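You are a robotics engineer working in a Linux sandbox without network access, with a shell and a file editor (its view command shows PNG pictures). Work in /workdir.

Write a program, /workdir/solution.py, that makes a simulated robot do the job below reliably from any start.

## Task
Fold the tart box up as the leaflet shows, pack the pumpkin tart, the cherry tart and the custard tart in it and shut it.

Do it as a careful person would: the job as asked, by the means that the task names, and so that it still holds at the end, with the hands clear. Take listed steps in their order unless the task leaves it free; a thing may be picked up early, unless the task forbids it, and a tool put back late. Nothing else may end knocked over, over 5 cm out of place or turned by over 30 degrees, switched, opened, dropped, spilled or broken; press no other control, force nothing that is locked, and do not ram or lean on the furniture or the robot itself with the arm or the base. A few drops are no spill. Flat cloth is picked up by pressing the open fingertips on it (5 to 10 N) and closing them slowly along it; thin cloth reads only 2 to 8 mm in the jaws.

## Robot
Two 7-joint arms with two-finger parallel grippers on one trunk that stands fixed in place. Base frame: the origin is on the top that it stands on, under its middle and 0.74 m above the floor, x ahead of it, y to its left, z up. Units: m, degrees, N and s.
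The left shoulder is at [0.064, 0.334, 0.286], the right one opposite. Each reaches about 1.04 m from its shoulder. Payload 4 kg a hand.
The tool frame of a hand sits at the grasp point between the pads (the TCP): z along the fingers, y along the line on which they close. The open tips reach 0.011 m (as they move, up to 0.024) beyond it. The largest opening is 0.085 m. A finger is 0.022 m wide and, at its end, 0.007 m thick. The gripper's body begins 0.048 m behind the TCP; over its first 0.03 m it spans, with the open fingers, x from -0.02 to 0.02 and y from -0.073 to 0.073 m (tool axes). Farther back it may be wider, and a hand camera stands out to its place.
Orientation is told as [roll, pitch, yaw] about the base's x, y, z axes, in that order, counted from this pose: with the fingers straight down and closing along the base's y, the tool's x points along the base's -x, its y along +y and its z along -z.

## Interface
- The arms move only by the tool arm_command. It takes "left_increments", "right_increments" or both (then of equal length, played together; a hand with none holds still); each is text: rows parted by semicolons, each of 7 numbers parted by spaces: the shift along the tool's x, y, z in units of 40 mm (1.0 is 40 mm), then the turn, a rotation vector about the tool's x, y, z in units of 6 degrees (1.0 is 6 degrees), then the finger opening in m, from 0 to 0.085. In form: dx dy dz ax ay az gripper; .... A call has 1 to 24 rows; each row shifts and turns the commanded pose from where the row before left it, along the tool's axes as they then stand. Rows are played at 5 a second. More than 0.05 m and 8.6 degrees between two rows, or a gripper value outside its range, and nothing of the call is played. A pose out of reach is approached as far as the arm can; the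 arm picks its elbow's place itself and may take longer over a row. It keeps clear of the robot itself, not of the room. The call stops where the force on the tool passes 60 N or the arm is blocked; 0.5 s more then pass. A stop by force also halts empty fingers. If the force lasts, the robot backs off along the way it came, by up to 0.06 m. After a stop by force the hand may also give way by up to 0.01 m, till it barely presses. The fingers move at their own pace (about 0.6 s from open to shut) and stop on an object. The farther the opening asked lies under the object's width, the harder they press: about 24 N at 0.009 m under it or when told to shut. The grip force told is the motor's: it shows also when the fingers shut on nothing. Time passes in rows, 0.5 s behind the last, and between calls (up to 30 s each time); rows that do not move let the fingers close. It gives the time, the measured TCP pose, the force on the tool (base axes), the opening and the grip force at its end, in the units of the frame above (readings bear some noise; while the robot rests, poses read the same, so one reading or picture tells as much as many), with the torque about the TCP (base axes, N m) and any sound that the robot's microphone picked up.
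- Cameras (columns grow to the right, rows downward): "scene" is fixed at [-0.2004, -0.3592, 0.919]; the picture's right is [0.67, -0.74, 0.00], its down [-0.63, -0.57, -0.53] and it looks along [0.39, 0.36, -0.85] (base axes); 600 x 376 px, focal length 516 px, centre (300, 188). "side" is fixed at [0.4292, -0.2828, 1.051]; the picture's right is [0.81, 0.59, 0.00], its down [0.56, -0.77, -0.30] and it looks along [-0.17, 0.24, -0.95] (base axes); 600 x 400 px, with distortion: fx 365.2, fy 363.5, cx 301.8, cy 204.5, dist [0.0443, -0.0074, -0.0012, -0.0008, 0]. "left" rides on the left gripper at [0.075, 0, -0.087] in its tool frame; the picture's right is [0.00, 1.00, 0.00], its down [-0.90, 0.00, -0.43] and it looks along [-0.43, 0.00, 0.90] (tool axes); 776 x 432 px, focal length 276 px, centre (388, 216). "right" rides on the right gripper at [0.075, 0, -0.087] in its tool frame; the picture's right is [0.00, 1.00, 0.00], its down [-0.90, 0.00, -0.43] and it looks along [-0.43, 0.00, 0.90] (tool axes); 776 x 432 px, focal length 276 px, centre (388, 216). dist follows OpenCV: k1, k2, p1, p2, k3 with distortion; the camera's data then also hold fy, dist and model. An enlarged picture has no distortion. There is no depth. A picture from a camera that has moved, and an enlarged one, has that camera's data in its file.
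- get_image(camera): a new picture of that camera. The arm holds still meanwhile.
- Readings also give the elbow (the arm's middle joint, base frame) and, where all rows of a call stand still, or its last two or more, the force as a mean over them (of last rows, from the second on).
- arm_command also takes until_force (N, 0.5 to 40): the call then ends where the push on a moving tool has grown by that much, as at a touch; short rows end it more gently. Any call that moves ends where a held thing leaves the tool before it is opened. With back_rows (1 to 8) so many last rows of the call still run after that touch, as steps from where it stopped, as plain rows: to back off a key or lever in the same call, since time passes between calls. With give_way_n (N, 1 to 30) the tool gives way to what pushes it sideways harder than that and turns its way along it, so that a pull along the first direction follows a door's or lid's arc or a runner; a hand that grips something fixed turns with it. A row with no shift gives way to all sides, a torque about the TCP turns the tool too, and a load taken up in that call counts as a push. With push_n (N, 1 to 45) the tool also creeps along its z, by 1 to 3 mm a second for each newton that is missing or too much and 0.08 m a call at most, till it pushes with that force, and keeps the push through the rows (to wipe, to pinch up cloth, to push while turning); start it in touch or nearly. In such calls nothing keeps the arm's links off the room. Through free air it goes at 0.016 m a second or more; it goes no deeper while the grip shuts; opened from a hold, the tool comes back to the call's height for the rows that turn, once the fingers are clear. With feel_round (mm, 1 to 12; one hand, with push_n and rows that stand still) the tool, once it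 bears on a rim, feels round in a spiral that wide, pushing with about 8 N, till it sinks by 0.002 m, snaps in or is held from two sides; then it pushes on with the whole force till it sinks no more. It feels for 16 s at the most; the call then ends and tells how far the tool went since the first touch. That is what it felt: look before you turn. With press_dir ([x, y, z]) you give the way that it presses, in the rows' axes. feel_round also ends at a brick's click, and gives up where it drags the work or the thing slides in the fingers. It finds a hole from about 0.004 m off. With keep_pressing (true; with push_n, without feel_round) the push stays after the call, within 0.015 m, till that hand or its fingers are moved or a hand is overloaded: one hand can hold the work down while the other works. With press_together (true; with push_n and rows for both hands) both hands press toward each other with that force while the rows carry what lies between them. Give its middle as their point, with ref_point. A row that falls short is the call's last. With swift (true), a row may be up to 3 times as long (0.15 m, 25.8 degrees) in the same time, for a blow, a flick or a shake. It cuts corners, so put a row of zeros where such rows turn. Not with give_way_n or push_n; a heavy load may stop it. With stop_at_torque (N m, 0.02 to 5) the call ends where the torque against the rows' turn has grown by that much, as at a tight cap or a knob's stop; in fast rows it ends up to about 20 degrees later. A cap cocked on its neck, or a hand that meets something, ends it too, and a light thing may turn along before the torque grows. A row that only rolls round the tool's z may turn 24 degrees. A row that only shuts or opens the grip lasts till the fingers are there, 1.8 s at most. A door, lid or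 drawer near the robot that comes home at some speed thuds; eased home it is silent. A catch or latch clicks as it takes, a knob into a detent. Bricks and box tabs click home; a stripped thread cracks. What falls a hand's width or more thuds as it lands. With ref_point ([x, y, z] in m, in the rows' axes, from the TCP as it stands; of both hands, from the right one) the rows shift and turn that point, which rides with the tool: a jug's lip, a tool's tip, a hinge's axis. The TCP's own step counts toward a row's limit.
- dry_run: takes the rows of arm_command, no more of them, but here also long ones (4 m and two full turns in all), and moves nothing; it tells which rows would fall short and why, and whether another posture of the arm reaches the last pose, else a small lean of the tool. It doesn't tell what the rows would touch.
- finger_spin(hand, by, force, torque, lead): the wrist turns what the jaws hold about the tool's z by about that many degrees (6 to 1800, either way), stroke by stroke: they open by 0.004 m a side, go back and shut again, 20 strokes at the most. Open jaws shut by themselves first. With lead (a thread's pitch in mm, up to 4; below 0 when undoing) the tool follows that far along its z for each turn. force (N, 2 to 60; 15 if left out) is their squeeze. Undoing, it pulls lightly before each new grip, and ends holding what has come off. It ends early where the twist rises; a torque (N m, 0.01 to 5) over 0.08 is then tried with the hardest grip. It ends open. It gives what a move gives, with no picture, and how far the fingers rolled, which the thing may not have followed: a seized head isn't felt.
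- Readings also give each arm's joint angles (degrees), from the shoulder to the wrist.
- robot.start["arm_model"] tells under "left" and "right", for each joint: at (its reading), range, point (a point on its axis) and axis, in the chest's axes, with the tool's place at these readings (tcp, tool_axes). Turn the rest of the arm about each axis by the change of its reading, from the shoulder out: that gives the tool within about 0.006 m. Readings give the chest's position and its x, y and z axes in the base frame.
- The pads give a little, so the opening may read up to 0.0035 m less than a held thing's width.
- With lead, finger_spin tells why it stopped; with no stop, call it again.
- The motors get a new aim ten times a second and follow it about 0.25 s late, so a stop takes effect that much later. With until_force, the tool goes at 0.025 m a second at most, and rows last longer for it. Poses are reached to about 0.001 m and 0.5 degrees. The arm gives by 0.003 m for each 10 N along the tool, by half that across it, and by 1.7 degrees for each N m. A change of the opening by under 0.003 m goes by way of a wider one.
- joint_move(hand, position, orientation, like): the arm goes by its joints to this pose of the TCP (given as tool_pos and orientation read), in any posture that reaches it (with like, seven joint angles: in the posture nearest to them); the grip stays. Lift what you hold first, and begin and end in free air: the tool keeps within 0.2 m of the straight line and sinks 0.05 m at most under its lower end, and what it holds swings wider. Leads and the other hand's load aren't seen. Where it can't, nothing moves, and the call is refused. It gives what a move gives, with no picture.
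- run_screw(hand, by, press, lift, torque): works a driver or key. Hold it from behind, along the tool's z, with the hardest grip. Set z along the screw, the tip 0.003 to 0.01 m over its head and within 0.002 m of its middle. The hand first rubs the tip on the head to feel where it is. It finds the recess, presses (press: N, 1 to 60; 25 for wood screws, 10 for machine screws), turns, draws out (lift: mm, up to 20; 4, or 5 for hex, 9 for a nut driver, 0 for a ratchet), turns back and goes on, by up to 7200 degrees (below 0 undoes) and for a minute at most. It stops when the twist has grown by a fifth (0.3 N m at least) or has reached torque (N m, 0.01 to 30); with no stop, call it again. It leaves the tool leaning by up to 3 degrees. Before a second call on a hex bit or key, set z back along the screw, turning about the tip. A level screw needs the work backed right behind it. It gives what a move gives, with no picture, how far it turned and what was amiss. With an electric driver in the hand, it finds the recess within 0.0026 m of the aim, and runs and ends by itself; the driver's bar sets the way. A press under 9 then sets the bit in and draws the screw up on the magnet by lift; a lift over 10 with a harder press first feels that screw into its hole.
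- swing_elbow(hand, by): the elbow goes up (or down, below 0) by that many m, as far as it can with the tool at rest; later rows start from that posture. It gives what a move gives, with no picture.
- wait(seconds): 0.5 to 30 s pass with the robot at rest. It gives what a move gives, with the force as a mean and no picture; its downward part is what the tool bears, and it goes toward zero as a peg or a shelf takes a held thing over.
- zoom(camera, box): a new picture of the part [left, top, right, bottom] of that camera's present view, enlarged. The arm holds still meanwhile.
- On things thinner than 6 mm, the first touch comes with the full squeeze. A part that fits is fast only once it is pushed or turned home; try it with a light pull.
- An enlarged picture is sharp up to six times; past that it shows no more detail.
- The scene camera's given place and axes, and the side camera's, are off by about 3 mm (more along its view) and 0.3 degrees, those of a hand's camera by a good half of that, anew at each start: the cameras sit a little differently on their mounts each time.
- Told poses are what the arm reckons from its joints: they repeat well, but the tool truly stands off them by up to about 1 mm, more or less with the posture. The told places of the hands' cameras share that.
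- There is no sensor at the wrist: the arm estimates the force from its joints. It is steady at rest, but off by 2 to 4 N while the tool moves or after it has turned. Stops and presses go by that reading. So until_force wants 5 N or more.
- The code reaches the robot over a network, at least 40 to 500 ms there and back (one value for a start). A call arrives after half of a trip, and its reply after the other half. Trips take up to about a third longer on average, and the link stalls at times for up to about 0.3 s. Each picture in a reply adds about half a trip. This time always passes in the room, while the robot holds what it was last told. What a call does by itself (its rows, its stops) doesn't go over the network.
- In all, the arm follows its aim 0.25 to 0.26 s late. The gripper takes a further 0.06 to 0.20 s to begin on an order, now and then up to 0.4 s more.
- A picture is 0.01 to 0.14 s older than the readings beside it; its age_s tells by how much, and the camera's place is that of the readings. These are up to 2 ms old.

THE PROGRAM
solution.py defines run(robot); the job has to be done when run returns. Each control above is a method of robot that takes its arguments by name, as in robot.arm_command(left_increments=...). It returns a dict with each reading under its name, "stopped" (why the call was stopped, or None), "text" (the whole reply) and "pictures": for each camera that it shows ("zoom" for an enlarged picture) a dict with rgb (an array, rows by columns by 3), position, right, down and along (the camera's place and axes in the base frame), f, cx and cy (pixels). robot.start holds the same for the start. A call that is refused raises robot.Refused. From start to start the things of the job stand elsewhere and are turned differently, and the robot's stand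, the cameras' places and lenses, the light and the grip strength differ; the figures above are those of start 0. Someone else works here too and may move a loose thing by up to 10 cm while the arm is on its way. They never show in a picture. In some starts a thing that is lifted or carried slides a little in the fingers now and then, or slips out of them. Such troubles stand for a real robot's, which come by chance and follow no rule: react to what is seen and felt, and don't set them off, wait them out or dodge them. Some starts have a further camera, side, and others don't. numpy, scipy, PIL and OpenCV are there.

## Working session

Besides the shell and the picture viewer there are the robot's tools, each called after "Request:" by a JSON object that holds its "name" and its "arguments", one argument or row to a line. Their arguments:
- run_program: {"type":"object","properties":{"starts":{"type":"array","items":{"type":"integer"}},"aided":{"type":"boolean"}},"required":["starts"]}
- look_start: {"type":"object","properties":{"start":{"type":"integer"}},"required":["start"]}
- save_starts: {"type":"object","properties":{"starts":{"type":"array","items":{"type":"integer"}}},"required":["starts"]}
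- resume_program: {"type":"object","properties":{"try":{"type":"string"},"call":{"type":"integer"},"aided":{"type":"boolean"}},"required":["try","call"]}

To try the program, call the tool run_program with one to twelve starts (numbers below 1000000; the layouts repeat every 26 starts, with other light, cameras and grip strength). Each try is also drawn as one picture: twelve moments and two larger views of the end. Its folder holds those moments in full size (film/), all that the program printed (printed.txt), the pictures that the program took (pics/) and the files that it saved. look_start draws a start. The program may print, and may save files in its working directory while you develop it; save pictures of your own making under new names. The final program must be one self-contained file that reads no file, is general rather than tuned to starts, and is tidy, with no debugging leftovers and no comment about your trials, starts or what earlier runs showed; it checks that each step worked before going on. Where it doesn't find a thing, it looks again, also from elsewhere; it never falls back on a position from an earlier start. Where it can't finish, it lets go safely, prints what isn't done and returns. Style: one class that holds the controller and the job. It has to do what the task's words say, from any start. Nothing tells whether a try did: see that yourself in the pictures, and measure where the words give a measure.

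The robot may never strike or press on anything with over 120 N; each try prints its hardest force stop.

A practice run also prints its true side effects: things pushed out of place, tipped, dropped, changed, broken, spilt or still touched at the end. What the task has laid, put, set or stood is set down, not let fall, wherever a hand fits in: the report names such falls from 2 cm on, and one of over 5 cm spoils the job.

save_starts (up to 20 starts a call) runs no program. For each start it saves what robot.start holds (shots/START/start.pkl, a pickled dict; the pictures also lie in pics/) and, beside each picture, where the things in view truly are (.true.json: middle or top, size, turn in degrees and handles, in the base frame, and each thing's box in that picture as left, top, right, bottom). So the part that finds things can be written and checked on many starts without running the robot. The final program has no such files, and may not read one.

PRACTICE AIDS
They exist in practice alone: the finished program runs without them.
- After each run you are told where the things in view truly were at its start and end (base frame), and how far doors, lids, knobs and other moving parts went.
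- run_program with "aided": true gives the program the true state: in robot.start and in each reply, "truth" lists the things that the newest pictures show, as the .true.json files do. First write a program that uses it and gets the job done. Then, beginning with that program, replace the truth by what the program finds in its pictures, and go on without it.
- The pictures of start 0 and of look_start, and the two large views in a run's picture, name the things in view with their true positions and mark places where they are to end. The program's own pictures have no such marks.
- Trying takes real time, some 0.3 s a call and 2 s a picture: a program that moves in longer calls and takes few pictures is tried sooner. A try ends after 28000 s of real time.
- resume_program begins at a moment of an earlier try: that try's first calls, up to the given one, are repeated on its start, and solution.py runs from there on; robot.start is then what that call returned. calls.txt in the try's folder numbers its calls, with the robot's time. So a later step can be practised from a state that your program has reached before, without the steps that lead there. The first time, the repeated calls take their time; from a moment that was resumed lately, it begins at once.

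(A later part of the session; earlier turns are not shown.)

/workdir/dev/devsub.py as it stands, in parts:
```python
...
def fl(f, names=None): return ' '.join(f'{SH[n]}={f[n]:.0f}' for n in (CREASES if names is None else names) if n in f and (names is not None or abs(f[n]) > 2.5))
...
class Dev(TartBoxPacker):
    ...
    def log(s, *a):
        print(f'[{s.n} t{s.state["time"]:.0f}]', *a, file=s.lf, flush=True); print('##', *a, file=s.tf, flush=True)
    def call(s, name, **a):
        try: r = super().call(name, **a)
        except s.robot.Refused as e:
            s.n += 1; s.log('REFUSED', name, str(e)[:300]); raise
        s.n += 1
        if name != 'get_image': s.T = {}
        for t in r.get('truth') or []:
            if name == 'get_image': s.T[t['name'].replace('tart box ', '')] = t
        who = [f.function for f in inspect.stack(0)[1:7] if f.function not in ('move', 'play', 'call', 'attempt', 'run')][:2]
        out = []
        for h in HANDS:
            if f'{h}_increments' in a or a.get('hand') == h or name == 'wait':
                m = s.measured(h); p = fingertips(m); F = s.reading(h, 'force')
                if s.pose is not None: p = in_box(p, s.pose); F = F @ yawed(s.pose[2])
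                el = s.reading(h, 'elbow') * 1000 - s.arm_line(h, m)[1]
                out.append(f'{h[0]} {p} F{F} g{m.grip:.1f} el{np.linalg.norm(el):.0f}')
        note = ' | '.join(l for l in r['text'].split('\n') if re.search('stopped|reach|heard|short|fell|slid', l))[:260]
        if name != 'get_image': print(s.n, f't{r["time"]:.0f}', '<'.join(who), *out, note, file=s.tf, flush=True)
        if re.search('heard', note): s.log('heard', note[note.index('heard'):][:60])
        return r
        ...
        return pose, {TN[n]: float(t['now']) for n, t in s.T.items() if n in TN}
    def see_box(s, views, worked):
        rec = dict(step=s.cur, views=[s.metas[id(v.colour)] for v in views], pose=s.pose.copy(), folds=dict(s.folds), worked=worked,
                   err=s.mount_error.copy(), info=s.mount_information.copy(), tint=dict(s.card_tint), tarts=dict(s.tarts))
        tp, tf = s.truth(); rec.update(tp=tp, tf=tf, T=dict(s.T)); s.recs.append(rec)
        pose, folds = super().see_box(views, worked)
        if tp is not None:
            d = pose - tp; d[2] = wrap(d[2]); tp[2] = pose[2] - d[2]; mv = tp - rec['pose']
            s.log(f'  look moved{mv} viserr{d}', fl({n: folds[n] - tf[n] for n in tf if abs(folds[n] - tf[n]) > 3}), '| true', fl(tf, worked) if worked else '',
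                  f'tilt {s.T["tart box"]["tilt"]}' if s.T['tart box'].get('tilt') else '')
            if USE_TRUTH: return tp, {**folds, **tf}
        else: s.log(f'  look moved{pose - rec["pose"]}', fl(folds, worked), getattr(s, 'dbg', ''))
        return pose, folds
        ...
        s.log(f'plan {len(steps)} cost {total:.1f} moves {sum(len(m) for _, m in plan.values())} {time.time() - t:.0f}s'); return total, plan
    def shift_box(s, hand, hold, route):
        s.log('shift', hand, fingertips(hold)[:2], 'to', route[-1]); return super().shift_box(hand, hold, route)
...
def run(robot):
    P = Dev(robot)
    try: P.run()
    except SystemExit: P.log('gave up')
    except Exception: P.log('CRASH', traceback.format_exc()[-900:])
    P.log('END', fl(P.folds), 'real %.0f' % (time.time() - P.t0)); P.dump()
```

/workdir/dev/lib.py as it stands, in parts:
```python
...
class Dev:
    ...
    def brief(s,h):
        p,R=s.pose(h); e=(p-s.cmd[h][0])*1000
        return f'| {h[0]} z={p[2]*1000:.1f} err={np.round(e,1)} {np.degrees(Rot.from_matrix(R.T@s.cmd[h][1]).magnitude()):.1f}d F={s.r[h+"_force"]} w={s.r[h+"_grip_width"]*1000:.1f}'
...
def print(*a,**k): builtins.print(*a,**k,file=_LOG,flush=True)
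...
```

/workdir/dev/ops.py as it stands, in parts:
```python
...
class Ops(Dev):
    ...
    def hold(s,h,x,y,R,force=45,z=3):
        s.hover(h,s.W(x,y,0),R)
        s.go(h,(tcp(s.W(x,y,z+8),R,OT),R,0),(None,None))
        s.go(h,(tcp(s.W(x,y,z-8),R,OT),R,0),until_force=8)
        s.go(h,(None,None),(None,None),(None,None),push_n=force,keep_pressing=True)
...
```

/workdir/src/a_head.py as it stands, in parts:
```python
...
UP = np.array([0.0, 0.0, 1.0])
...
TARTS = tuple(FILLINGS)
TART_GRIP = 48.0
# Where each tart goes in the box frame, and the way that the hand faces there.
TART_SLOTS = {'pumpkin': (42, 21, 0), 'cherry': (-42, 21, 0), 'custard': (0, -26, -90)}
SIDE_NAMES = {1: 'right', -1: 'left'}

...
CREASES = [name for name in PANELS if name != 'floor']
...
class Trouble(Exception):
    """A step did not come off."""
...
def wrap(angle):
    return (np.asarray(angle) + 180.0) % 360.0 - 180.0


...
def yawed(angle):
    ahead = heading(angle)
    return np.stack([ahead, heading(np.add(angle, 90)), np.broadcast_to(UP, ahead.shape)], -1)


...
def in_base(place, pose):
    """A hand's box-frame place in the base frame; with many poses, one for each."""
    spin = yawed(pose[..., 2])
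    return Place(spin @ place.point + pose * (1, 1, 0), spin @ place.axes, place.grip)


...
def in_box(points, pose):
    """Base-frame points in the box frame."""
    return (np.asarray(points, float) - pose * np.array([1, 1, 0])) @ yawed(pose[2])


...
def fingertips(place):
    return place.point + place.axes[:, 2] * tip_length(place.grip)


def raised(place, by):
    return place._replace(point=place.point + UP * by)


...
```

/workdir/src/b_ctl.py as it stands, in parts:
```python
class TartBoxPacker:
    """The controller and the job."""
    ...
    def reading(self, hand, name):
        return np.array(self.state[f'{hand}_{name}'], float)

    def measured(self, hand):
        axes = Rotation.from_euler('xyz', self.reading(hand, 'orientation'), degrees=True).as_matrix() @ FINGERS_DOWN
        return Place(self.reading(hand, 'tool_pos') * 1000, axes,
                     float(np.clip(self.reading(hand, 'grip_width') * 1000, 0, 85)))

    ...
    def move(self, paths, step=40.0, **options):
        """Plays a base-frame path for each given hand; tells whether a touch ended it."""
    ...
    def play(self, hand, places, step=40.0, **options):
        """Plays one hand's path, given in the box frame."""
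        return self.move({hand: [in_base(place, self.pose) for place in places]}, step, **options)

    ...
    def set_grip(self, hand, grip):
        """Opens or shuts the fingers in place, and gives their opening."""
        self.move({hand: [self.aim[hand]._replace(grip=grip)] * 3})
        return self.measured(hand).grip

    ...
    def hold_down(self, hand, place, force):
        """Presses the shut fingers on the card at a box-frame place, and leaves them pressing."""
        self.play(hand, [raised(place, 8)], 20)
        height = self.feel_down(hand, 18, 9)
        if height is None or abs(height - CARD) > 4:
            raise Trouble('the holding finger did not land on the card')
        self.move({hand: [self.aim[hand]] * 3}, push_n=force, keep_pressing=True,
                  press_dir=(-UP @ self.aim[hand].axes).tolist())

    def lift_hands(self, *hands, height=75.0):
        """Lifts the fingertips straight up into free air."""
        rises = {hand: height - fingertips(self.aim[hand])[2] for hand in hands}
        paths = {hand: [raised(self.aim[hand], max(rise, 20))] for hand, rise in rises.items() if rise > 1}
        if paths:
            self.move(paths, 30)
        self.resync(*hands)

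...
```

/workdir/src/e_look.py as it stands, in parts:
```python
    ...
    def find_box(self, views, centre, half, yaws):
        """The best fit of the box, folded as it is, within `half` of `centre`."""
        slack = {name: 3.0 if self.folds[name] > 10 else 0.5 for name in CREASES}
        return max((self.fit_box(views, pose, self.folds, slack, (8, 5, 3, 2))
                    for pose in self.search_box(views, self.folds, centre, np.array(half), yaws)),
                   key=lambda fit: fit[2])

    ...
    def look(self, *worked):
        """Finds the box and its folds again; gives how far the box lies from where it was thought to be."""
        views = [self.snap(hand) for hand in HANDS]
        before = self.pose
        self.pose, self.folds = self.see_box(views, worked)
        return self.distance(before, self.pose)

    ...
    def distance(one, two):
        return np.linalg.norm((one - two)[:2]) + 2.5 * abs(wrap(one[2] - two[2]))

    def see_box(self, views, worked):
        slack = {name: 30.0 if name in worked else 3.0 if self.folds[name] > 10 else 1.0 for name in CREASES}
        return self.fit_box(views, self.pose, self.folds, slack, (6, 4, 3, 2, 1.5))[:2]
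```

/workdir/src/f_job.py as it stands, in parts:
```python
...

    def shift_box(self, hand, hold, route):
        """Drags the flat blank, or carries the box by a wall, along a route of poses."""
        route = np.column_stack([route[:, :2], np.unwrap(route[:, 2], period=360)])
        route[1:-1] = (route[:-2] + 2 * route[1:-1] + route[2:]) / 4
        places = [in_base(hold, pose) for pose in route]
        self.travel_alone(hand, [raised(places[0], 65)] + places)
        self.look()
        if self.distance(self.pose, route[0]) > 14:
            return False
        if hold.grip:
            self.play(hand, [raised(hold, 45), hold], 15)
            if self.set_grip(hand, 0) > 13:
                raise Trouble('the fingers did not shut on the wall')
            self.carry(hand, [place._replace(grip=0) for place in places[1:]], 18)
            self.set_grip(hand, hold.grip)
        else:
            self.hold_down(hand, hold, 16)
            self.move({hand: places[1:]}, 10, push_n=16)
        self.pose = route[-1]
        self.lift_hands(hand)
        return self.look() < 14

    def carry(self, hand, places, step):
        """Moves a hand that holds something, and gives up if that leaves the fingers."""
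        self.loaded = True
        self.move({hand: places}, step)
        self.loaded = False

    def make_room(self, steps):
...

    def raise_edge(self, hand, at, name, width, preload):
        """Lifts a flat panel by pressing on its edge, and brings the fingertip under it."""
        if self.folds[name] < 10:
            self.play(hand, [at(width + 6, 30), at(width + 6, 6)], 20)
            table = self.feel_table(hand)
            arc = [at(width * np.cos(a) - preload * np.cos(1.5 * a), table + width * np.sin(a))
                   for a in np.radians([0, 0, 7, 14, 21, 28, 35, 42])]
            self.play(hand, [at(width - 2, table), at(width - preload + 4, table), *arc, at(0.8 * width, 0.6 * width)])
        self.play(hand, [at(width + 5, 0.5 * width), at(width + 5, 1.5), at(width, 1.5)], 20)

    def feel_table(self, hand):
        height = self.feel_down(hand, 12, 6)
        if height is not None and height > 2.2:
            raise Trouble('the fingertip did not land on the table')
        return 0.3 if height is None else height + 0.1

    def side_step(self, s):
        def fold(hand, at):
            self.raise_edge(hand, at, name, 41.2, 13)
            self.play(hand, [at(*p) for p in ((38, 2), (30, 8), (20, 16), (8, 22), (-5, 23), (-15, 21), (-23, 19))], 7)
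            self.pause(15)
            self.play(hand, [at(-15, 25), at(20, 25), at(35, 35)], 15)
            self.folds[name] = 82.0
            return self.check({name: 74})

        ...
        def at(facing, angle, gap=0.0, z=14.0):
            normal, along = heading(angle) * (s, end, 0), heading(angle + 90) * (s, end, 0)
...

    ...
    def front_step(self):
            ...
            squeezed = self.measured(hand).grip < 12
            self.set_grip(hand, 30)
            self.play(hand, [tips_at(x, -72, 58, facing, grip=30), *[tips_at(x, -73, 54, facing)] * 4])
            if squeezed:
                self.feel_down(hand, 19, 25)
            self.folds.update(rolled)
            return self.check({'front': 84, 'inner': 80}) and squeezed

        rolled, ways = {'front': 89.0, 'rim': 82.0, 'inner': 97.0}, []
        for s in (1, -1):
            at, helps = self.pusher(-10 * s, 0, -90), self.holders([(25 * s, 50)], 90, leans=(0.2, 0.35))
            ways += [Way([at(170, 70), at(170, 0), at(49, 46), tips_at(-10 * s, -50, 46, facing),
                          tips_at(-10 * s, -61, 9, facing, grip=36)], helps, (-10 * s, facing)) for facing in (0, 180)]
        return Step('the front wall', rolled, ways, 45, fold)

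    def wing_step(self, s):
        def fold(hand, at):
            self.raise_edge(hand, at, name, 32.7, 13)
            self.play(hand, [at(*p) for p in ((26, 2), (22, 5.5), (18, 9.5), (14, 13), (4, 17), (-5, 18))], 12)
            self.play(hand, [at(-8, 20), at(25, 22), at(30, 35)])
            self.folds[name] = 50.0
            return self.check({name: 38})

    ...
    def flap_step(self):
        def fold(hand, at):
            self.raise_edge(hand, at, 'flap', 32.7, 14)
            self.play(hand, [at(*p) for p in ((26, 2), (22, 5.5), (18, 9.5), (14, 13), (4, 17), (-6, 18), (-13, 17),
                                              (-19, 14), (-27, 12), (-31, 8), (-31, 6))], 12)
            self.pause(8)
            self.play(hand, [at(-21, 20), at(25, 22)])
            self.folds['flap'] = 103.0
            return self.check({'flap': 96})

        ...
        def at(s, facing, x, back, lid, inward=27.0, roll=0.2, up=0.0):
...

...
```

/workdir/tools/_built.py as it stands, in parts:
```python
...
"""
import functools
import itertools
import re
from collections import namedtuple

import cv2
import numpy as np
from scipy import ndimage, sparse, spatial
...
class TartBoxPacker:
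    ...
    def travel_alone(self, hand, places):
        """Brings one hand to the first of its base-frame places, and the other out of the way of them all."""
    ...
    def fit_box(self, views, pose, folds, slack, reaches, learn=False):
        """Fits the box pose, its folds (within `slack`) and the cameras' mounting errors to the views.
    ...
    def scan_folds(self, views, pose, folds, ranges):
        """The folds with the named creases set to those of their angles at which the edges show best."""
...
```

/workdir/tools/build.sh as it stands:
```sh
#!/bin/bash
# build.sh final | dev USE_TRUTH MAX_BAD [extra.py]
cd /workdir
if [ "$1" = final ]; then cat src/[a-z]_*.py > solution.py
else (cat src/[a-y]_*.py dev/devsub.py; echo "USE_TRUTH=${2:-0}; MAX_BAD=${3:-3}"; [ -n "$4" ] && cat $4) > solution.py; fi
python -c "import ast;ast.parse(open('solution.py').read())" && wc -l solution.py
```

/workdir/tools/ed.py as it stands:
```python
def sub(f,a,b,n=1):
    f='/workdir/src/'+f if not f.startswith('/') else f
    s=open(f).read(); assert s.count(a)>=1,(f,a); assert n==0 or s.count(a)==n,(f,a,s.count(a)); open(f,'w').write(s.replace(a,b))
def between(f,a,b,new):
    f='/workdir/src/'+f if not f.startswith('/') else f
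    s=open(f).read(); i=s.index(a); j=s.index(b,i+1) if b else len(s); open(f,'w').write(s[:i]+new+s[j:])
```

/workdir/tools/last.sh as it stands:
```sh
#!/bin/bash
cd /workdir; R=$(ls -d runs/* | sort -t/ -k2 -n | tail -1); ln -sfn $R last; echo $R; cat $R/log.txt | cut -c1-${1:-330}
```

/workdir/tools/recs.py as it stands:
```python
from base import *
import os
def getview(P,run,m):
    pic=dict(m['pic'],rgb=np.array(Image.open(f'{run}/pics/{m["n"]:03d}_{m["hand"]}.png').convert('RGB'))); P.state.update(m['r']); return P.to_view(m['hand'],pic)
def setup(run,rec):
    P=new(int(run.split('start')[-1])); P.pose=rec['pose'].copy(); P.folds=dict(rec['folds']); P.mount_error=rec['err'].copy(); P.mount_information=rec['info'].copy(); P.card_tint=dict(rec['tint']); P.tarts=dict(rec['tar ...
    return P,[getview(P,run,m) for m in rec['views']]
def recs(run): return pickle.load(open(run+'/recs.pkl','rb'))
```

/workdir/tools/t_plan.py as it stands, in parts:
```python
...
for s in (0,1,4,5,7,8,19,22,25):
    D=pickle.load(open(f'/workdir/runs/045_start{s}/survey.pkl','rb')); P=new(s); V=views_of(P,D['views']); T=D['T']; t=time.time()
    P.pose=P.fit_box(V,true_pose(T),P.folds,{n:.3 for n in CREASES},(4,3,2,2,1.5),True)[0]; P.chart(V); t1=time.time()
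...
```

```bash
cd /workdir; python - <<'E'
import sys; sys.path.insert(0,'tools')
from ed import *
sub('b_ctl.py',"push_n=force, keep_pressing=True,\n                  press_dir=(-UP @ self.aim[hand].axes).tolist())","push_n=force, keep_pressing=True)")
between('f_job.py','    def shift_box(','    def carry(','''    def shift_box(self, hand, hold, route):
        """Drags the flat blank, or carries the box by a wall, along a route of poses; tells whether it got there."""
        route = np.column_stack([route[:, :2], np.unwrap(route[:, 2], period=360)])
        route[1:-1] = (route[:-2] + 2 * route[1:-1] + route[2:]) / 4
        places = [in_base(hold, pose) for pose in route]
        self.travel_alone(hand, [raised(places[0], 65)] + places)
        self.look()
        for _ in range(3):
            gaps = [self.distance(self.pose, pose) for pose in route]
            if gaps[-1] < 7 or min(gaps) > 25:
                break
            ahead = places[min(np.argmin(gaps) + 1, len(places) - 1):]
            self.play(hand, [raised(hold, 55)])
            if hold.grip:
                self.play(hand, [hold], 15)
                if self.set_grip(hand, 0) > 13:
                    raise Trouble('the fingers did not shut on the wall')
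                self.carry(hand, [place._replace(grip=0) for place in ahead], 18)
                self.set_grip(hand, hold.grip)
            else:
                self.hold_down(hand, hold, 16)
                self.move({hand: ahead}, 7, push_n=16)
            self.pose = route[-1]
            self.lift_hands(hand)
            self.look()
        return self.distance(self.pose, route[-1]) < 16

''')
between('f_job.py','    def raise_edge(','    def feel_table(','''    def raise_edge(self, hand, at, name, width):
        """Lifts a flat panel by pressing on its edge, and brings the fingertip under it."""
        if self.folds[name] < 10:
            self.play(hand, [at(width + 6, 30), at(width + 6, 6)], 20)
            table = self.feel_table(hand)
            inward, edge = at(0, 0).point - at(1, 0).point, fingertips(at(width, table))
            self.play(hand, [at(width - 2, table), at(width - 8, table), at(width - 12, table)])
            # The card gives way a little, till the holding hand bears the push.
            for _ in range(3):
                given = (in_box(fingertips(self.measured(hand)), self.pose) - edge) @ inward
                self.pose = self.pose + given * inward @ yawed(-self.pose[2])
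                if given < 2.5:
                    break
                self.play(hand, [at(width - EDGE_PRESS - 1, table)])
            arc = [at(width * np.cos(a) - EDGE_PRESS * np.cos(1.5 * a), table + width * np.sin(a))
                   for a in np.radians([0, 7, 14, 21, 28, 35, 42])]
            self.play(hand, [*arc, at(0.8 * width, 0.6 * width)])
        self.play(hand, [at(width + 7, 0.5 * width), at(width + 7, 1.5), at(width, 1.5)], 20)

''')
sub('f_job.py',"name, 41.2, 13)","name, 41.2)")
sub('f_job.py',"name, 32.7, 13)","name, 32.7)")
sub('f_job.py',"'flap', 32.7, 14)","'flap', 32.7)")
sub('a_head.py',"TART_GRIP = 48.0\n","TART_GRIP = 48.0\n# How far the hand is sent past a card's edge to grip it by friction; the arm gives about 2 N for each mm.\nEDGE_PRESS = 10.5\n")
sub('f_job.py',"        rolled, ways = {'front': 89.0, 'rim': 82.0, 'inner': 97.0}, []\n","""        rolled, ways = {'front': 89.0, 'rim': 82.0, 'inner': 97.0, ('side', 1): 88.0, ('side', -1): 88.0,
                        ('front ear', 1): 90.0, ('front ear', -1): 90.0}, []
""")
between('e_look.py','    def see_box(','','''    def see_box(self, views, worked):
        """The box's pose and folds in these views; the creases just `worked` may stand at any angle."""
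        slack = {name: 15.0 if name in worked else 4.0 if self.folds[name] > 10 else 1.0 for name in CREASES}
        fits = [self.fit_box(views, self.pose, self.folds, slack, (6, 4, 3, 2))]
        if fits[0][2] < 0.6:
            fits.append(self.find_box(views, self.pose[:2], (130, 130), self.pose[2] + np.arange(-45, 46, 2.5)))
        pose, folds, agreement, _ = max(fits, key=lambda fit: fit[2])
        for name in worked:
            folds = self.scan_folds(views, pose, folds, {name: np.arange(0, 121, 4.0)})[0]
        pose, folds, agreement, doubt = self.fit_box(views, pose, folds, {**slack, **dict.fromkeys(worked, 5.0)}, (3, 2, 1.5))
        self.dbg = f'a{fits[0][2]:.2f}>{agreement:.2f} d{doubt:.1f}'
        return pose, folds

''')
sub('/workdir/dev/devsub.py',"""'| true', fl(tf, worked) if worked else '',""","""s.dbg, '| true ' + fl(tf, worked) if worked else '',""")
sub('/workdir/dev/devsub.py',"""f'  look moved{mv} viserr{d}'""","""f'  look mv{mv} err{d}'""")
sub('/workdir/dev/devsub.py',"""        s.n += 1
        if name != 'get_image'""","""        s.n += 1
        s.elb = min(s.elb, s.reading('right', 'elbow')[1])
        if name != 'get_image'""")
sub('/workdir/dev/devsub.py',"    bad = 0\n","    bad = 0; elb = 0; dbg = ''\n")
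sub('/workdir/dev/devsub.py',"'real %.0f' % (time.time() - P.t0))","'real %.0f' % (time.time() - P.t0), 'elbow', P.elb)")
E
cat > tools/brief.py <<'E'
# brief.py RUNGLOB [-a]: condensed logs
import sys,glob,re
for d in sorted(glob.glob('/workdir/runs/'+sys.argv[1]+'*')):
    print('==',d.split('/')[-1]); line=''
    for l in open(d+'/log.txt'):
        l=l.rstrip().replace('array','').replace('the ',''); m=re.match(r'\[(\d+) t(\d+)\] (.*)',l)
        if not m: print(l[:160]); continue
        n,t,x=m.groups(); x=re.sub(r'\s+',' ',x).replace('[ ','[').replace(' ]',']').strip()
        if x.startswith('STEP'):
            if line: print(line)
            line=f'{n} t{t} {x[5:]}:'
        elif x.startswith('look'):
            v=[[float(q) for q in g.split()] for g in re.findall(r'\[([^\]]*)\]',x)[:2]]; big=lambda p,k:(p[0]**2+p[1]**2)**.5+2*abs(p[2])>k
            rest=re.sub(r'.*\]','',x); a=re.search(r'a([\d.]+)>([\d.]+) d([\d.]+)',rest); rest=rest.replace(a.group(0),'') if a else rest
            if big(v[0],5): line+=f' mv{v[0]}'.replace(' ','').replace('mv',' mv')
            if len(v)>1 and big(v[1],2.5): line+=f' ERR{v[1]}@{n}'.replace(', ',',')
            if a and float(a.group(2))<.6: line+=f' lowagree{a.group(2)}@{n}'
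            e,_,tr=rest.partition('|')
            if re.search(r'=-?([6-9]|\d\d)',e) and len(v)>1: line+=f' ferr({e.strip()})@{n}'
            elif len(v)==1 and e.strip(): line+=' '+e.strip()
            if tr: line+=tr.replace(' true','')
        elif x.startswith('shift'): line+=' shift'
        elif x.startswith('plan'): line+=' plan'+x.split()[3] if int(x.split()[1])>2 or line else ''
        elif x.startswith('way'): line+=' w'+x[4]+'.'.join(x.split()[2:-2])+'/'+x.split()[-1]
        elif x.startswith('stock'): pass
        else: line+=' '+x[:150]+(f'@{n}' if x[:4] in('TROU','REFU') else '')
    print(line)
E
cd tools; cat > t_see.py <<'E'
from recs import *
import sys
SH={n:(n if isinstance(n,str) else ''.join(w[0] for w in n[0].split())+'+-'[n[1]<0]) for n in CREASES}
for run in sorted(sum((glob.glob('/workdir/runs/'+a+'*') for a in sys.argv[1:]),[])):
    for rec in recs(run):
        if rec['tp'] is None or (not rec['worked'] and M.TartBoxPacker.distance(rec['tp'],rec['pose'])<8): continue
        P,V=setup(run,rec); t=time.time(); pose,folds=P.see_box(V,rec['worked']); d=pose-rec['tp']; d[2]=wrap(d[2]); tf=rec['tf']
        print(run[-10:],rec['views'][0]['n'],d.round(1),P.dbg,' '.join(f'{SH[n]}:{folds[n]:.0f}/{tf[n]:.0f}' for n in tf if n in rec['worked'] or abs(folds[n]-tf[n])>4),'%.1fs'%(time.time()-t))
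E
python t_see.py 047
```

```text
Traceback (most recent call last):
  File "/workdir/tools/t_see.py", line 7, in <module>
    P,V=setup(run,rec); t=time.time(); pose,folds=P.see_box(V,rec['worked']); d=pose-rec['tp']; d[2]=wrap(d[2]); tf=rec['tf']
        ~~~~~^^^^^^^^^
  File "/workdir/tools/recs.py", line 7, in setup
    return P,[getview(P,run,m) for m in rec['views']]
              ~~~~~~~^^^^^^^^^
  File "/workdir/tools/recs.py", line 4, in getview
    pic=dict(m['pic'],rgb=np.array(Image.open(f'{run}/pics/{m["n"]:03d}_{m["hand"]}.png').convert('RGB'))); P.state.update(m['r']); return P.to_view(m['hand'],pic)
                                   ~~~~~~~~~~^^^^^^^^^^^^^^^^^^^^^^^^^^^^^^^^^^^^^^^^^^^^
FileNotFoundError: [Errno 2] No such file or directory: '/workdir/runs/047_start0/pics/020_left.png'
```

```bash
cd /workdir/runs; ls 047_start0/pics/*.png | xargs -n1 basename | tr '\n' ' '; echo; sed -n 9,24p 047_start0/calls.txt | cut -c1-80; ls 047_start7/pics/*.png | wc -l; du -sh 047_start7; df -h /workdir | tail -1
```

```text
000_left.png 000_right.png 000_scene.png 000_side.png 005_left.png 006_right.png 009_left.png 010_right.png 012_left.png 013_right.png 017_left.png 018_right.png 026_left.png 027_right.png 030_left.png 031_right.png 036_left.png 037_right.png 049_left.png 050_right.png 053_left.png 054_right.png 061_left.png 062_right.png 066_left.png 067_right.png 072_left.png 073_right.png 084_left.png 085_right.png 087_left.png 088_right.png 093_left.png 094_right.png 105_left.png 106_right.png 108_left.png 109_right.png 114_left.png 115_right.png 125_left.png 126_right.png 
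9 19.8 s arm_command
10 20.1 s get_image
11 20.8 s get_image
12 55.8 s arm_command
13 56.2 s get_image
14 56.8 s get_image
15 58.6 s arm_command
16 60.4 s arm_command
17 61.8 s arm_command
18 65.7 s arm_command
19 68.0 s arm_command
20 68.5 s get_image
21 69.1 s get_image
22 91.0 s arm_command
23 91.4 s get_image
24 92.0 s get_image
105
77M	047_start7
/dev/vda        252G  2.3G   79G   3% /
```

```bash
cd /workdir/tools; python - <<'E'
from ed import *
sub('/workdir/tools/recs.py',"def getview(","""import functools
@functools.lru_cache(None)
def files(run):
    ns=[int(l.split()[0]) for l in open(run+'/calls.txt') if 'get_image' in l]
    fs=sorted((f for f in glob.glob(run+'/pics/*.png') if not os.path.basename(f).startswith('000')),key=lambda f:int(os.path.basename(f).split('_')[0]))
    return dict(zip(ns,fs))
def getview(""")
sub('/workdir/tools/recs.py',"""Image.open(f'{run}/pics/{m["n"]:03d}_{m["hand"]}.png')""","""Image.open(files(run)[m['n']])""")
E
python t_see.py 047
```

```text
047_start0 20 [0.4 0.6 0. ] a0.40>0.99 d0.8  0.3s
047_start0 38 [ 1.9  0.6 -0.1] a0.93>0.93 d0.9 s+:83/82 0.3s
047_start0 67 [ 0.1 -0.1 -0. ] a0.88>0.93 d0.9 s-:-0/0 0.2s
047_start0 85 [ 0.3  0.1 -0. ] a0.89>0.94 d0.9 s-:-0/0 0.2s
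047_start0 103 [-0.2 -0.4  0. ] a0.88>0.99 d0.9 s-:1/1 0.2s
047_start7 23 [-0.5 -0.6  0.1] a0.10>0.98 d1.0  0.3s
047_start7 51 [-0.  -0.1 -0.1] a0.89>0.90 d0.9 s+:81/81 0.3s
047_start7 80 [-0.  -0.3  0. ] a0.83>0.89 d1.0 s-:69/71 0.2s
047_start7 95 [-0.3 -0.3  0.1] a0.88>0.87 d1.0 s-:79/80 0.2s
047_start7 109 [-0.  -0.   0.1] a0.83>0.82 d0.9 be+:87/92 0.2s
047_start7 134 [-0.3 -0.2 -0.1] a0.89>0.88 d1.0 be-:88/91 0.2s
047_start7 159 [ 0.2 -0.6  0. ] a0.73>0.74 d1.0 fe-:87/86 0.2s
047_start7 184 [-0.2 -0.3 -0.1] a0.77>0.77 d1.0 fe+:87/86 0.2s
047_start7 205 [-0.3 -0.2  0.1] a0.32>0.40 d1.1 inner:96/97 front:79/89 s+:73/88 fe+:83/90 s-:79/88 0.8s
047_start7 222 [ 0.2 -0.3  0.1] a0.86>0.86 d1.4 w+:44/43 0.2s
047_start7 249 [-0.7 -0.2 -0. ] a0.47>0.81 d1.1 w-:0/-0 0.6s
047_start7 266 [-0.5 -0.2  0. ] a0.72>0.79 d1.1 w-:0/0 0.2s
```

```bash
cd /workdir; tools/build.sh dev 1 3
```

```text
1718 solution.py
```

Request:
{"name": "run_program", "arguments": {
  "starts": [0,7,1,22],
  "aided": true
}}

```text
start 0: the program ran to its end; ended at 689 s after 336 calls; force stops 0; side effects: none; picture: runs/048_start0/film.png
truly, at the start (base frame, m): tart box middle [0.212, 0.1, 0.002], turned 54.0 degrees; pumpkin tart middle [0.342, -0.288, 0.019], turned 44.0 degrees; tart box inside top [0.21, 0.101, 0.003], turned 54.0 degrees; cherry tart middle [0.283, -0.226, 0.019], turned 44.0 degrees; custard tart middle [0.223, -0.164, 0.019], turned 44.0 degrees; tart box inner wall middle [0.329, 0.016, 0.002], turned to 0.0 degrees (shut 90.0, open 0.0); tart box wall top middle [0.31, 0.03, 0.002], turned to -0.0 degrees (shut 90.0, open 0.0); tart box front wall middle [0.291, 0.044, 0.002], turned to -0.0 degrees (shut 90.0, open 0.0); tart board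 middle [0.283, -0.226, 0.005], turned 44.0 degrees; tart box right front ear middle [0.353, 0.128, 0.002], turned to -0.0 degrees (shut 90.0, open 0.0); tart box left front ear middle [0.231, -0.042, 0.002], turned to -0.0 degrees (shut 90.0, open 0.0); tart box right side middle [0.273, 0.185, 0.002], turned to 0.0 degrees (shut 90.0, open 0.0); tart box left side middle [0.151, 0.015, 0.002], turned to 0.0 degrees (shut 90.0, open 0.0); tart box back wall middle [0.133, 0.157, 0.002], turned to -0.0 degrees (shut 90.0, open 0.0); tart box right back ear middle [0.194, 0.241, 0.002], turned to 0.0 degrees (shut 90.0, open 0.0); tart box left back ear middle [0.072, 0.072, 0.002], turned to 0.0 degrees (shut 90.0, open 0.0)
truly, at the end (base frame, m): tart box middle [0.326, -0.006, 0.002], turned 65.0 degrees; pumpkin tart middle [0.323, 0.04, 0.012], turned 50.0 degrees; tart box inside top [0.325, -0.005, 0.003], turned 65.0 degrees; cherry tart middle [0.288, -0.036, 0.012], turned 49.0 degrees; custard tart middle [0.351, -0.018, 0.012], turned 38.0 degrees; tart box wall top middle [0.393, -0.037, 0.043], turned to 79.7 degrees (shut 90.0, open 0.0); tart box lid middle [0.322, -0.004, 0.04], turned to 91.8 degrees (shut 90.0, open 0.0); tart box inner wall middle [0.39, -0.035, 0.024], turned to 99.1 degrees (shut 90.0, open 0.0); tart box lid flap middle [0.384, -0.033, 0.021], turned to 97.8 degrees (shut 90.0, open 0.0); tart box front wall middle [0.396, -0.038, 0.022], turned to 89.4 degrees (shut 90.0, open 0.0); tart box right front ear middle [0.418, 0.017, 0.022], turned to 89.5 degrees (shut 90.0, open 0.0); tart box left front ear middle [0.369, -0.09, 0.022], turned to 89.5 degrees (shut 90.0, open 0.0); tart box right lid wing middle [0.358, 0.068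, 0.024], turned to 87.2 degrees (shut 90.0, open 0.0); tart box left lid wing middle [0.291, -0.078, 0.024], turned to 87.2 degrees (shut 90.0, open 0.0); tart box right side middle [0.362, 0.071, 0.022], turned to 89.3 degrees (shut 90.0, open 0.0); tart box left side middle [0.291, -0.083, 0.022], turned to 89.3 degrees (shut 90.0, open 0.0)
truly, parts that move: tart box inner wall turns from 90 (shut) to 0 (open) degrees: 0 at the start, 0 to 107.3 on the way, 99.1 at the end; tart box wall top turns from 90 (shut) to 0 (open) degrees: -0 at the start, -0 to 80.8 on the way, 79.7 at the end; tart box front wall turns from 90 (shut) to 0 (open) degrees: -0 at the start, -0 to 90.8 on the way, 89.4 at the end; tart box right front ear turns from 90 (shut) to 0 (open) degrees: -0 at the start, -6.7 to 154.4 on the way, 89.5 at the end; tart box left front ear turns from 90 (shut) to 0 (open) degrees: -0 at the start, -6.7 to 154.6 on the way, 89.5 at the end; tart box right side turns from 90 (shut) to 0 (open) degrees: 0 at the start, 0 to 137.6 on the way, 89.3 at the end; tart box left side turns from 90 (shut) to 0 (open) degrees: 0 at the start, -0.1 to 137.5 on the way, 89.3 at the end; tart box back wall turns from 90 (shut) to 0 (open) degrees: -0 at the start, -0.3 to 72.8 on the way, 45.3 at the end

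start 7: the program ran to its end; ended at 452 s after 265 calls; force stops 1, the hardest at 65 N; side effects: none; picture: runs/048_start7/film.png
truly, at the start (base frame, m): tart box middle [0.114, 0.179, 0.002], turned -132.0 degrees; pumpkin tart middle [0.299, 0.386, 0.019], turned -63.0 degrees; tart box inside top [0.116, 0.178, 0.003], turned -132.0 degrees; cherry tart middle [0.375, 0.425, 0.019], turned -63.0 degrees; custard tart middle [0.452, 0.464, 0.019], turned -63.0 degrees; tart box leaflet middle [0.461, -0.044, 0.133], turned -137.0 degrees; tart board middle [0.375, 0.425, 0.005], turned -63.0 degrees; tart box left lid wing middle [0.321, 0.123, 0.002], turned to 0.0 degrees (shut 90.0, open 0.0); tart box lid flap middle [0.321, -0.004, 0.002], turned to 0.0 degrees (shut 90.0, open 0.0); tart box lid middle [0.256, 0.054, 0.002], turned to 0.0 degrees (shut 90.0, open 0.0); tart box left back ear middle [0.256, 0.193, 0.002], turned to 0.0 degrees (shut 90.0, open 0.0); tart box back wall middle [0.187, 0.115, 0.002], turned to -0.0 degrees (shut 90.0, open 0.0); tart box right lid wing middle [0.195, -0.019, 0.002], turned to 0.0 degrees (shut 90.0, open 0.0); tart box right back ear middle [0.117, 0.037, 0.002], turned to 0.0 degrees (shut 90.0, open 0.0); tart box left side middle [0.184, 0.258, 0.002], turned to 0.0 degrees (shut 90.0, open 0.0); tart box right side middle [0.045, 0.101, 0.002], turned to 0.0 degrees (shut 90.0, open 0.0)
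truly, at the end (base frame, m): tart box middle [0.329, 0.164, 0.002], turned 120.0 degrees; pumpkin tart middle [0.299, 0.386, 0.019], turned -63.0 degrees; tart box inside top [0.328, 0.163, 0.003], turned 120.0 degrees; cherry tart middle [0.375, 0.425, 0.019], turned -63.0 degrees; tart box inner wall middle [0.414, 0.213, 0.053], turned to 34.0 degrees (shut 90.0, open 0.0); tart box right back ear middle [0.235, 0.183, 0.025], turned to 91.8 degrees (shut 90.0, open 0.0); tart box wall top middle [0.423, 0.218, 0.032], turned to 45.5 degrees (shut 90.0, open 0.0); tart box front wall middle [0.409, 0.21, 0.015], turned to 40.8 degrees (shut 90.0, open 0.0); tart box back wall middle [0.245, 0.115, 0.002], turned to 0.1 degrees (shut 90.0, open 0.0); tart box left front ear middle [0.425, 0.147, 0.026], turned to 87.5 degrees (shut 90.0, open 0.0); tart box right side middle [0.286, 0.239, 0.022], turned to 81.0 degrees (shut 90.0, open 0.0); tart box left back ear middle [0.299, 0.072, 0.026], turned to 91.7 degrees (shut 90.0, open 0.0); tart box right front ear middle [0.363, 0.254, 0.026], turned to 87.7 degrees (shut 90.0, open 0.0); tart box left side middle [0.373, 0.088, 0.022], turned to 80.1 degrees (shut 90.0, open 0.0); tart box lid middle [0.165, 0.07, 0.002], turned to -0.1 degrees (shut 90.0, open 0.0); tart box right lid wing middle [0.116, 0.15, 0.002], turned to 0.2 degrees (shut 90.0, open 0.0)
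truly, parts that move: tart box left lid wing turns from 90 (shut) to 0 (open) degrees: 0 at the start, 0 to 0.2 on the way, 0.2 at the end; tart box lid flap turns from 90 (shut) to 0 (open) degrees: 0 at the start, 0 to 0.2 on the way, 0.2 at the end; tart box lid turns from 90 (shut) to 0 (open) degrees: 0 at the start, -0.5 to 4.2 on the way, -0.1 at the end; tart box left back ear turns from 90 (shut) to 0 (open) degrees: 0 at the start, -0.6 to 162.3 on the way, 91.7 at the end; tart box back wall turns from 90 (shut) to 0 (open) degrees: -0 at the start, -0.4 to 4.8 on the way, 0.1 at the end; tart box right lid wing turns from 90 (shut) to 0 (open) degrees: 0 at the start, 0 to 0.3 on the way, 0.2 at the end; tart box right back ear turns from 90 (shut) to 0 (open) degrees: 0 at the start, -4.3 to 162.4 on the way, 91.8 at the end; tart box left side turns from 90 (shut) to 0 (open) degrees: 0 at the start, 0 to 134.4 on the way, 80.1 at the end
the front wall: stopped in row 23 (left hand): the force on the tool passed its limit at 65 N (the readings are from after the stop); the commanded pose is now the measured one

start 1: the program ran to its end; ended at 624 s after 349 calls; force stops 0; side effects: none; picture: runs/048_start1/film.png
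truly, at the start (base frame, m): tart box middle [0.124, 0.177, 0.002], turned -169.0 degrees; pumpkin tart middle [0.252, 0.385, 0.019], turned -4.0 degrees; tart box inside top [0.125, 0.176, 0.003], turned -169.0 degrees; cherry tart middle [0.258, 0.471, 0.019], turned -4.0 degrees; custard tart middle [0.265, 0.556, 0.019], turned -4.0 degrees; tart box leaflet middle [0.57, 0.052, 0.133], turned -103.0 degrees; tart box left back ear middle [0.245, 0.102, 0.002], turned to 0.0 degrees (shut 90.0, open 0.0); tart box left lid wing middle [0.253, 0.006, 0.002], turned to 0.0 degrees (shut 90.0, open 0.0); tart board middle [0.258, 0.471, 0.005], turned -4.0 degrees; tart box left side middle [0.227, 0.197, 0.002], turned to 0.0 degrees (shut 90.0, open 0.0); tart box lid middle [0.159, -0.009, 0.002], turned to 0.0 degrees (shut 90.0, open 0.0); tart box back wall middle [0.142, 0.082, 0.002], turned to -0.0 degrees (shut 90.0, open 0.0); tart box lid flap middle [0.175, -0.095, 0.002], turned to 0.0 degrees (shut 90.0, open 0.0); tart box left front ear middle [0.209, 0.294, 0.002], turned to -0.0 degrees (shut 90.0, open 0.0); tart box right lid wing middle [0.066, -0.029, 0.002], turned to 0.0 degrees (shut 90.0, open 0.0)
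truly, at the end (base frame, m): tart box middle [0.212, 0.007, 0.002], turned 168.0 degrees; pumpkin tart middle [0.167, -0.003, 0.012], turned 64.0 degrees; tart box inside top [0.211, 0.006, 0.003], turned 168.0 degrees; cherry tart middle [0.245, -0.022, 0.012], turned 64.0 degrees; custard tart middle [0.214, 0.033, 0.012], turned 113.0 degrees; tart box wall top middle [0.227, 0.079, 0.043], turned to 81.8 degrees (shut 90.0, open 0.0); tart box lid middle [0.211, 0.003, 0.04], turned to 91.5 degrees (shut 90.0, open 0.0); tart box inner wall middle [0.226, 0.076, 0.023], turned to 97.1 degrees (shut 90.0, open 0.0); tart box lid flap middle [0.225, 0.069, 0.022], turned to 102.3 degrees (shut 90.0, open 0.0); tart box front wall middle [0.227, 0.083, 0.022], turned to 89.3 degrees (shut 90.0, open 0.0); tart box left front ear middle [0.284, 0.067, 0.022], turned to 89.5 degrees (shut 90.0, open 0.0); tart box right front ear middle [0.169, 0.091, 0.022], turned to 89.5 degrees (shut 90.0, open 0.0); tart box left lid wing middle [0.29, -0.011, 0.024], turned to 87.2 degrees (shut 90.0, open 0.0); tart box right lid wing middle [0.133, 0.021, 0.024], turned to 87.2 degrees (shut 90.0, open 0.0); tart box left side middle [0.294, -0.01, 0.022], turned to 89.2 degrees (shut 90.0, open 0.0); tart box right side middle [0.129, 0.025, 0.022], turned to 89.2 degrees (shut 90.0, open 0.0)
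truly, parts that move: tart box left back ear turns from 90 (shut) to 0 (open) degrees: 0 at the start, -4.4 to 159.5 on the way, 90.5 at the end; tart box left lid wing turns from 90 (shut) to 0 (open) degrees: 0 at the start, 0 to 96.9 on the way, 87.2 at the end; tart box left side turns from 90 (shut) to 0 (open) degrees: 0 at the start, 0 to 136.4 on the way, 89.2 at the end; tart box lid turns from 90 (shut) to 0 (open) degrees: 0 at the start, -0.7 to 91.5 on the way, 91.5 at the end; tart box back wall turns from 90 (shut) to 0 (open) degrees: -0 at the start, -0.4 to 90.6 on the way, 90.6 at the end; tart box lid flap turns from 90 (shut) to 0 (open) degrees: 0 at the start, -0.1 to 171.9 on the way, 102.3 at the end; tart box left front ear turns from 90 (shut) to 0 (open) degrees: -0 at the start, -4.4 to 155.4 on the way, 89.5 at the end; tart box right lid wing turns from 90 (shut) to 0 (open) degrees: 0 at the start, 0 to 95.3 on the way, 87.2 at the end

start 22: the program ran to its end; ended at 249 s after 116 calls; force stops 0; side effects: tart box is still touched; tart box left back ear is still touched; picture: runs/048_start22/film.png
truly, at the start (base frame, m): tart box middle [0.172, 0.139, 0.002], turned 79.0 degrees; pumpkin tart middle [0.446, -0.188, 0.019], turned 28.0 degrees; tart box inside top [0.171, 0.139, 0.003], turned 79.0 degrees; cherry tart middle [0.406, -0.112, 0.019], turned 28.0 degrees; custard tart middle [0.365, -0.036, 0.019], turned 28.0 degrees; tart board middle [0.406, -0.112, 0.005], turned 28.0 degrees; tart box right front ear middle [0.29, 0.222, 0.002], turned to -0.0 degrees (shut 90.0, open 0.0); tart box inner wall middle [0.314, 0.11, 0.002], turned to 0.0 degrees (shut 90.0, open 0.0); tart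 box wall top middle [0.291, 0.115, 0.002], turned to -0.0 degrees (shut 90.0, open 0.0); tart box front wall middle [0.268, 0.12, 0.002], turned to -0.0 degrees (shut 90.0, open 0.0); tart box right side middle [0.193, 0.241, 0.002], turned to 0.0 degrees (shut 90.0, open 0.0); tart box left front ear middle [0.249, 0.017, 0.002], turned to -0.0 degrees (shut 90.0, open 0.0)
truly, at the end (base frame, m): tart box middle [0.14, 0.181, 0.002], turned -87.0 degrees; pumpkin tart middle [0.446, -0.188, 0.019], turned 28.0 degrees; tart box inside top [0.142, 0.181, 0.003], turned -87.0 degrees; cherry tart middle [0.406, -0.112, 0.019], turned 28.0 degrees; custard tart middle [0.365, -0.036, 0.019], turned 28.0 degrees; tart box left back ear middle [0.2, 0.252, 0.026], turned to 116.3 degrees (shut 90.0, open 0.0); tart box right side middle [0.145, 0.094, 0.022], turned to 80.0 degrees (shut 90.0, open 0.0); tart box right front ear middle [0.046, 0.089, 0.022], turned to -0.9 degrees (shut 90.0, open 0.0); tart box back wall middle [0.238, 0.186, 0.002], turned to 0.0 degrees (shut 90.0, open 0.0); tart box front wall middle [0.043, 0.177, 0.002], turned to 0.3 degrees (shut 90.0, open 0.0); tart box left side middle [0.136, 0.269, 0.022], turned to 78.1 degrees (shut 90.0, open 0.0); tart box wall top middle [0.019, 0.175, 0.002], turned to -0.0 degrees (shut 90.0, open 0.0); tart box inner wall middle [-0.004, 0.174, 0.002], turned to -0.0 degrees (shut 90.0, open 0.0); tart box left lid wing middle [0.328, 0.285, 0.002], turned to 0.1 degrees (shut 90.0, open 0.0); tart box lid middle [0.33, 0.19, 0.002], turned to -0.0 degrees (shut 90.0, open 0.0); tart box right back ear middle [0.241, 0.098, 0.021], turned to -0.9 degrees (shut 90.0, open 0.0)
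truly, parts that move: tart box right front ear turns from 90 (shut) to 0 (open) degrees: -0 at the start, -0.9 to 0.5 on the way, -0.9 at the end; tart box inner wall turns from 90 (shut) to 0 (open) degrees: 0 at the start, 0 to 0 on the way, -0 at the end; tart box wall top turns from 90 (shut) to 0 (open) degrees: -0 at the start, -0 to -0 on the way, -0 at the end; tart box front wall turns from 90 (shut) to 0 (open) degrees: -0 at the start, -0 to 0.5 on the way, 0.3 at the end; tart box right side turns from 90 (shut) to 0 (open) degrees: 0 at the start, 0 to 134.6 on the way, 80 at the end; tart box left front ear turns from 90 (shut) to 0 (open) degrees: -0 at the start, -5.4 to 0.1 on the way, -0.9 at the end; tart box left side turns from 90 (shut) to 0 (open) degrees: 0 at the start, -0.1 to 136.9 on the way, 78.1 at the end; tart box back wall turns from 90 (shut) to 0 (open) degrees: -0 at the start, -0.8 to 0.1 on the way, 0 at the end
the right side wall: stopped in row 1 (left hand): the arm was blocked (hand on something outside); the commanded pose is now the measured one
the left back ear: a place was out of reach
the left back ear: a place was out of reach
```

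```bash
cd /workdir; python tools/brief.py 048
```

```text
== 048_start0
11 t20 right side wall: plan15.2 shift mv[-19.7,10.8,-1.0] mv[-7.9,4.4,-0.8] mv[-5.1,2.8,-1.1] wl0.1/23 s+=82
57 t137 left side wall: wr5.3/14 s-=82
76 t183 right back ear: wl1.0/25 ferr(be+=-93)@90 be+=93
90 t207 left back ear: wr1.0/25 ferr(be-=-92)@106 be-=92
106 t238 left front ear: wr0.0/23 fe-=89
121 t268 right front ear: wl0.0/25 fe+=88
136 t296 front wall: shift ferr(s-=-6)@148 wr0.8/14 heard heard: click, click front=89 inner=98
171 t358 right wing: wl0.0/25 w+=49
189 t388 left wing: wr1.0/25 w-=46
207 t413 flap: shift wr0.1/20 flap=103
238 t473 back wall: wr0.24/15 back=33
258 t513 lid: wl0.0/20 lid=26
273 t559 pumpkin tart: wl0/25
289 t596 cherry tart: wl0/25
303 t620 custard tart: wl0/25
317 t643 wings: wl1.0/25 mv[-13.1,6.0,0.7] ERR[10.4,-6.3,0.0]@325 lowagree0.46@325 ferr(w+=10 w-=-53)@325 lid=67 w+=86 w-=86
325 t661 lid shut: wl0/25 ERR[-101.6,80.8,-0.1]@328 lowagree0.43@328 ferr(s+=4 lid=-35)@335 lid=92 END s+=89 s-=89 fe+=90 fe-=90 be+=92 be-=91 front=89 rim=80 inner=99 back=92 lid=92 w+=87 w-=87 flap=98 real 1525 elbow -0.425
== 048_start1
13 t26 right side wall: plan18.9 shift mv[-35.6,23.0,3.5] plan16.4 wr1.3/18 s+=81
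45 t140 left side wall: wl2.2/23 s-=81
64 t178 right back ear: shift wl0.11/18 ferr(s+=7)@91 be+=91
91 t218 left back ear: wr1.1/25 be-=91
106 t239 left front ear: wl0.1/25 fe-=88
122 t264 right front ear: wl0.0/19 ferr(s+=-6 fe+=-89)@138 fe+=88
138 t290 front wall: wl3.4/14 heard heard: click, click ferr(inner=-56)@160 front=89 inner=96
160 t327 right wing: wl1.9/18 w+=34 FAILED s+=89 s-=89 fe+=90 fe-=90 be+=91 be-=91 front=91 rim=83 inner=97 w+=34
178 t349 right wing: wl1.9/18 ferr(w+=12)@192 w+=46
192 t362 left wing: wr1.0/23 w-=48
210 t380 flap: shift wr1.2/20 flap=103
242 t437 back wall: wr1.33/11 ferr(lid=-7)@262
262 t470 lid: wr0.0/19 lid=25
273 t496 pumpkin tart: shift wr3/20
299 t534 cherry tart: wl2/20
314 t559 custard tart: wl0/25
329 t583 wings: wr2.0/23 mv[-2.2,-10.7,3.2] ferr(w+=-14)@337 lid=67 w+=86 w-=86
337 t596 lid shut: wl0/25 lowagree0.50@341 ferr(s+=5 lid=-35)@348 lid=92 END s+=89 s-=89 fe+=90 fe-=90 be+=90 be-=91 front=89 rim=82 inner=97 back=92 lid=92 w+=87 w-=87 flap=102 real 1531 elbow -0.3798
== 048_start22
11 t19 left side wall: plan33.8 wr4.11/10 s-=82
30 t89 right side wall: shift wl1.6/18 TROUBLE stopped in row 1 (left hand): arm was blocked (hand on something outside); commanded pose is now measured one move<play<raise_edge<fold@53 s+=0
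56 t130 right side wall: wl1.6/18 mv[6.7,-2.7,-1.0] ferr(s+=-21)@76 s+=80
76 t172 left back ear: shift wr0.4/8 TROUBLE a place was out of reach move<play<fold@100 mv[-12.0,5.8,4.1] be-=68
103 t228 left back ear: wr2.4/4 TROUBLE a place was out of reach move<travel@104 be-=68
107 t234 left back ear: wr2.4/4 TROUBLE a place was out of reach move<play<fold@116 gave up END s+=80 s-=78 be-=68 real 566 elbow -0.357
== 048_start7
13 t22 right side wall: plan45.2 shift mv[-6.3,-14.7,2.5] mv[-5.3,-8.7,2.5] mv[-5.3,-8.7,2.5] plan42.2 wr5.9/4 s+=81
60 t128 left side wall: shift ferr(be+=-19)@71 wl2.6/14 mv[6.2,-1.7,-1.2] s-=80
91 t183 right back ear: wr1.3/18 be+=92
105 t200 left back ear: shift wr0.0/24 be-=92
133 t244 left front ear: shift wl0.0/25 fe-=86
160 t284 right front ear: shift wl0.2/9 fe+=87
186 t324 front wall: wl0.2/20 TROUBLE stopped in row 23 (left hand): force on tool passed its limit at 65 N (readings are from after stop); commanded pose is now measured one move<@200 mv[-9.4,-4.4,-0.7] ferr(s-=-77 fe-=-3 front=44 rim=-46 inner=-35)@204 front=49 rim=45 inner=34 s+=82 s-=80 fe+=87 fe-=86
204 t349 front wall: wl0.2/15 ferr(s-=7 fe+=5 front=-16 rim=36)@224 front=48 inner=34 FAILED s+=81 s-=80 fe+=87 fe-=86 be+=92 be-=92 front=48 rim=45 inner=34
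224 t385 front wall: wl0.2/18 lowagree0.54@245 ferr(s+=5 fe+=4 fe-=4 front=4 rim=43 inner=7)@245 front=28 inner=29 FAILED s+=81 s-=80 fe+=87 fe-=86 be+=92 be-=92 front=28 rim=38 inner=29
245 t416 front wall: wl0.2/18 ferr(s-=7 front=-9 rim=37)@265 front=41 inner=34 FAILED s+=81 s-=80 fe+=88 fe-=88 be+=92 be-=92 front=41 rim=46 inner=34 gave up END s+=81 s-=80 fe+=88 fe-=88 be+=92 be-=92 front=41 rim=46 inner=34 real 1058 elbow -0.4331
```

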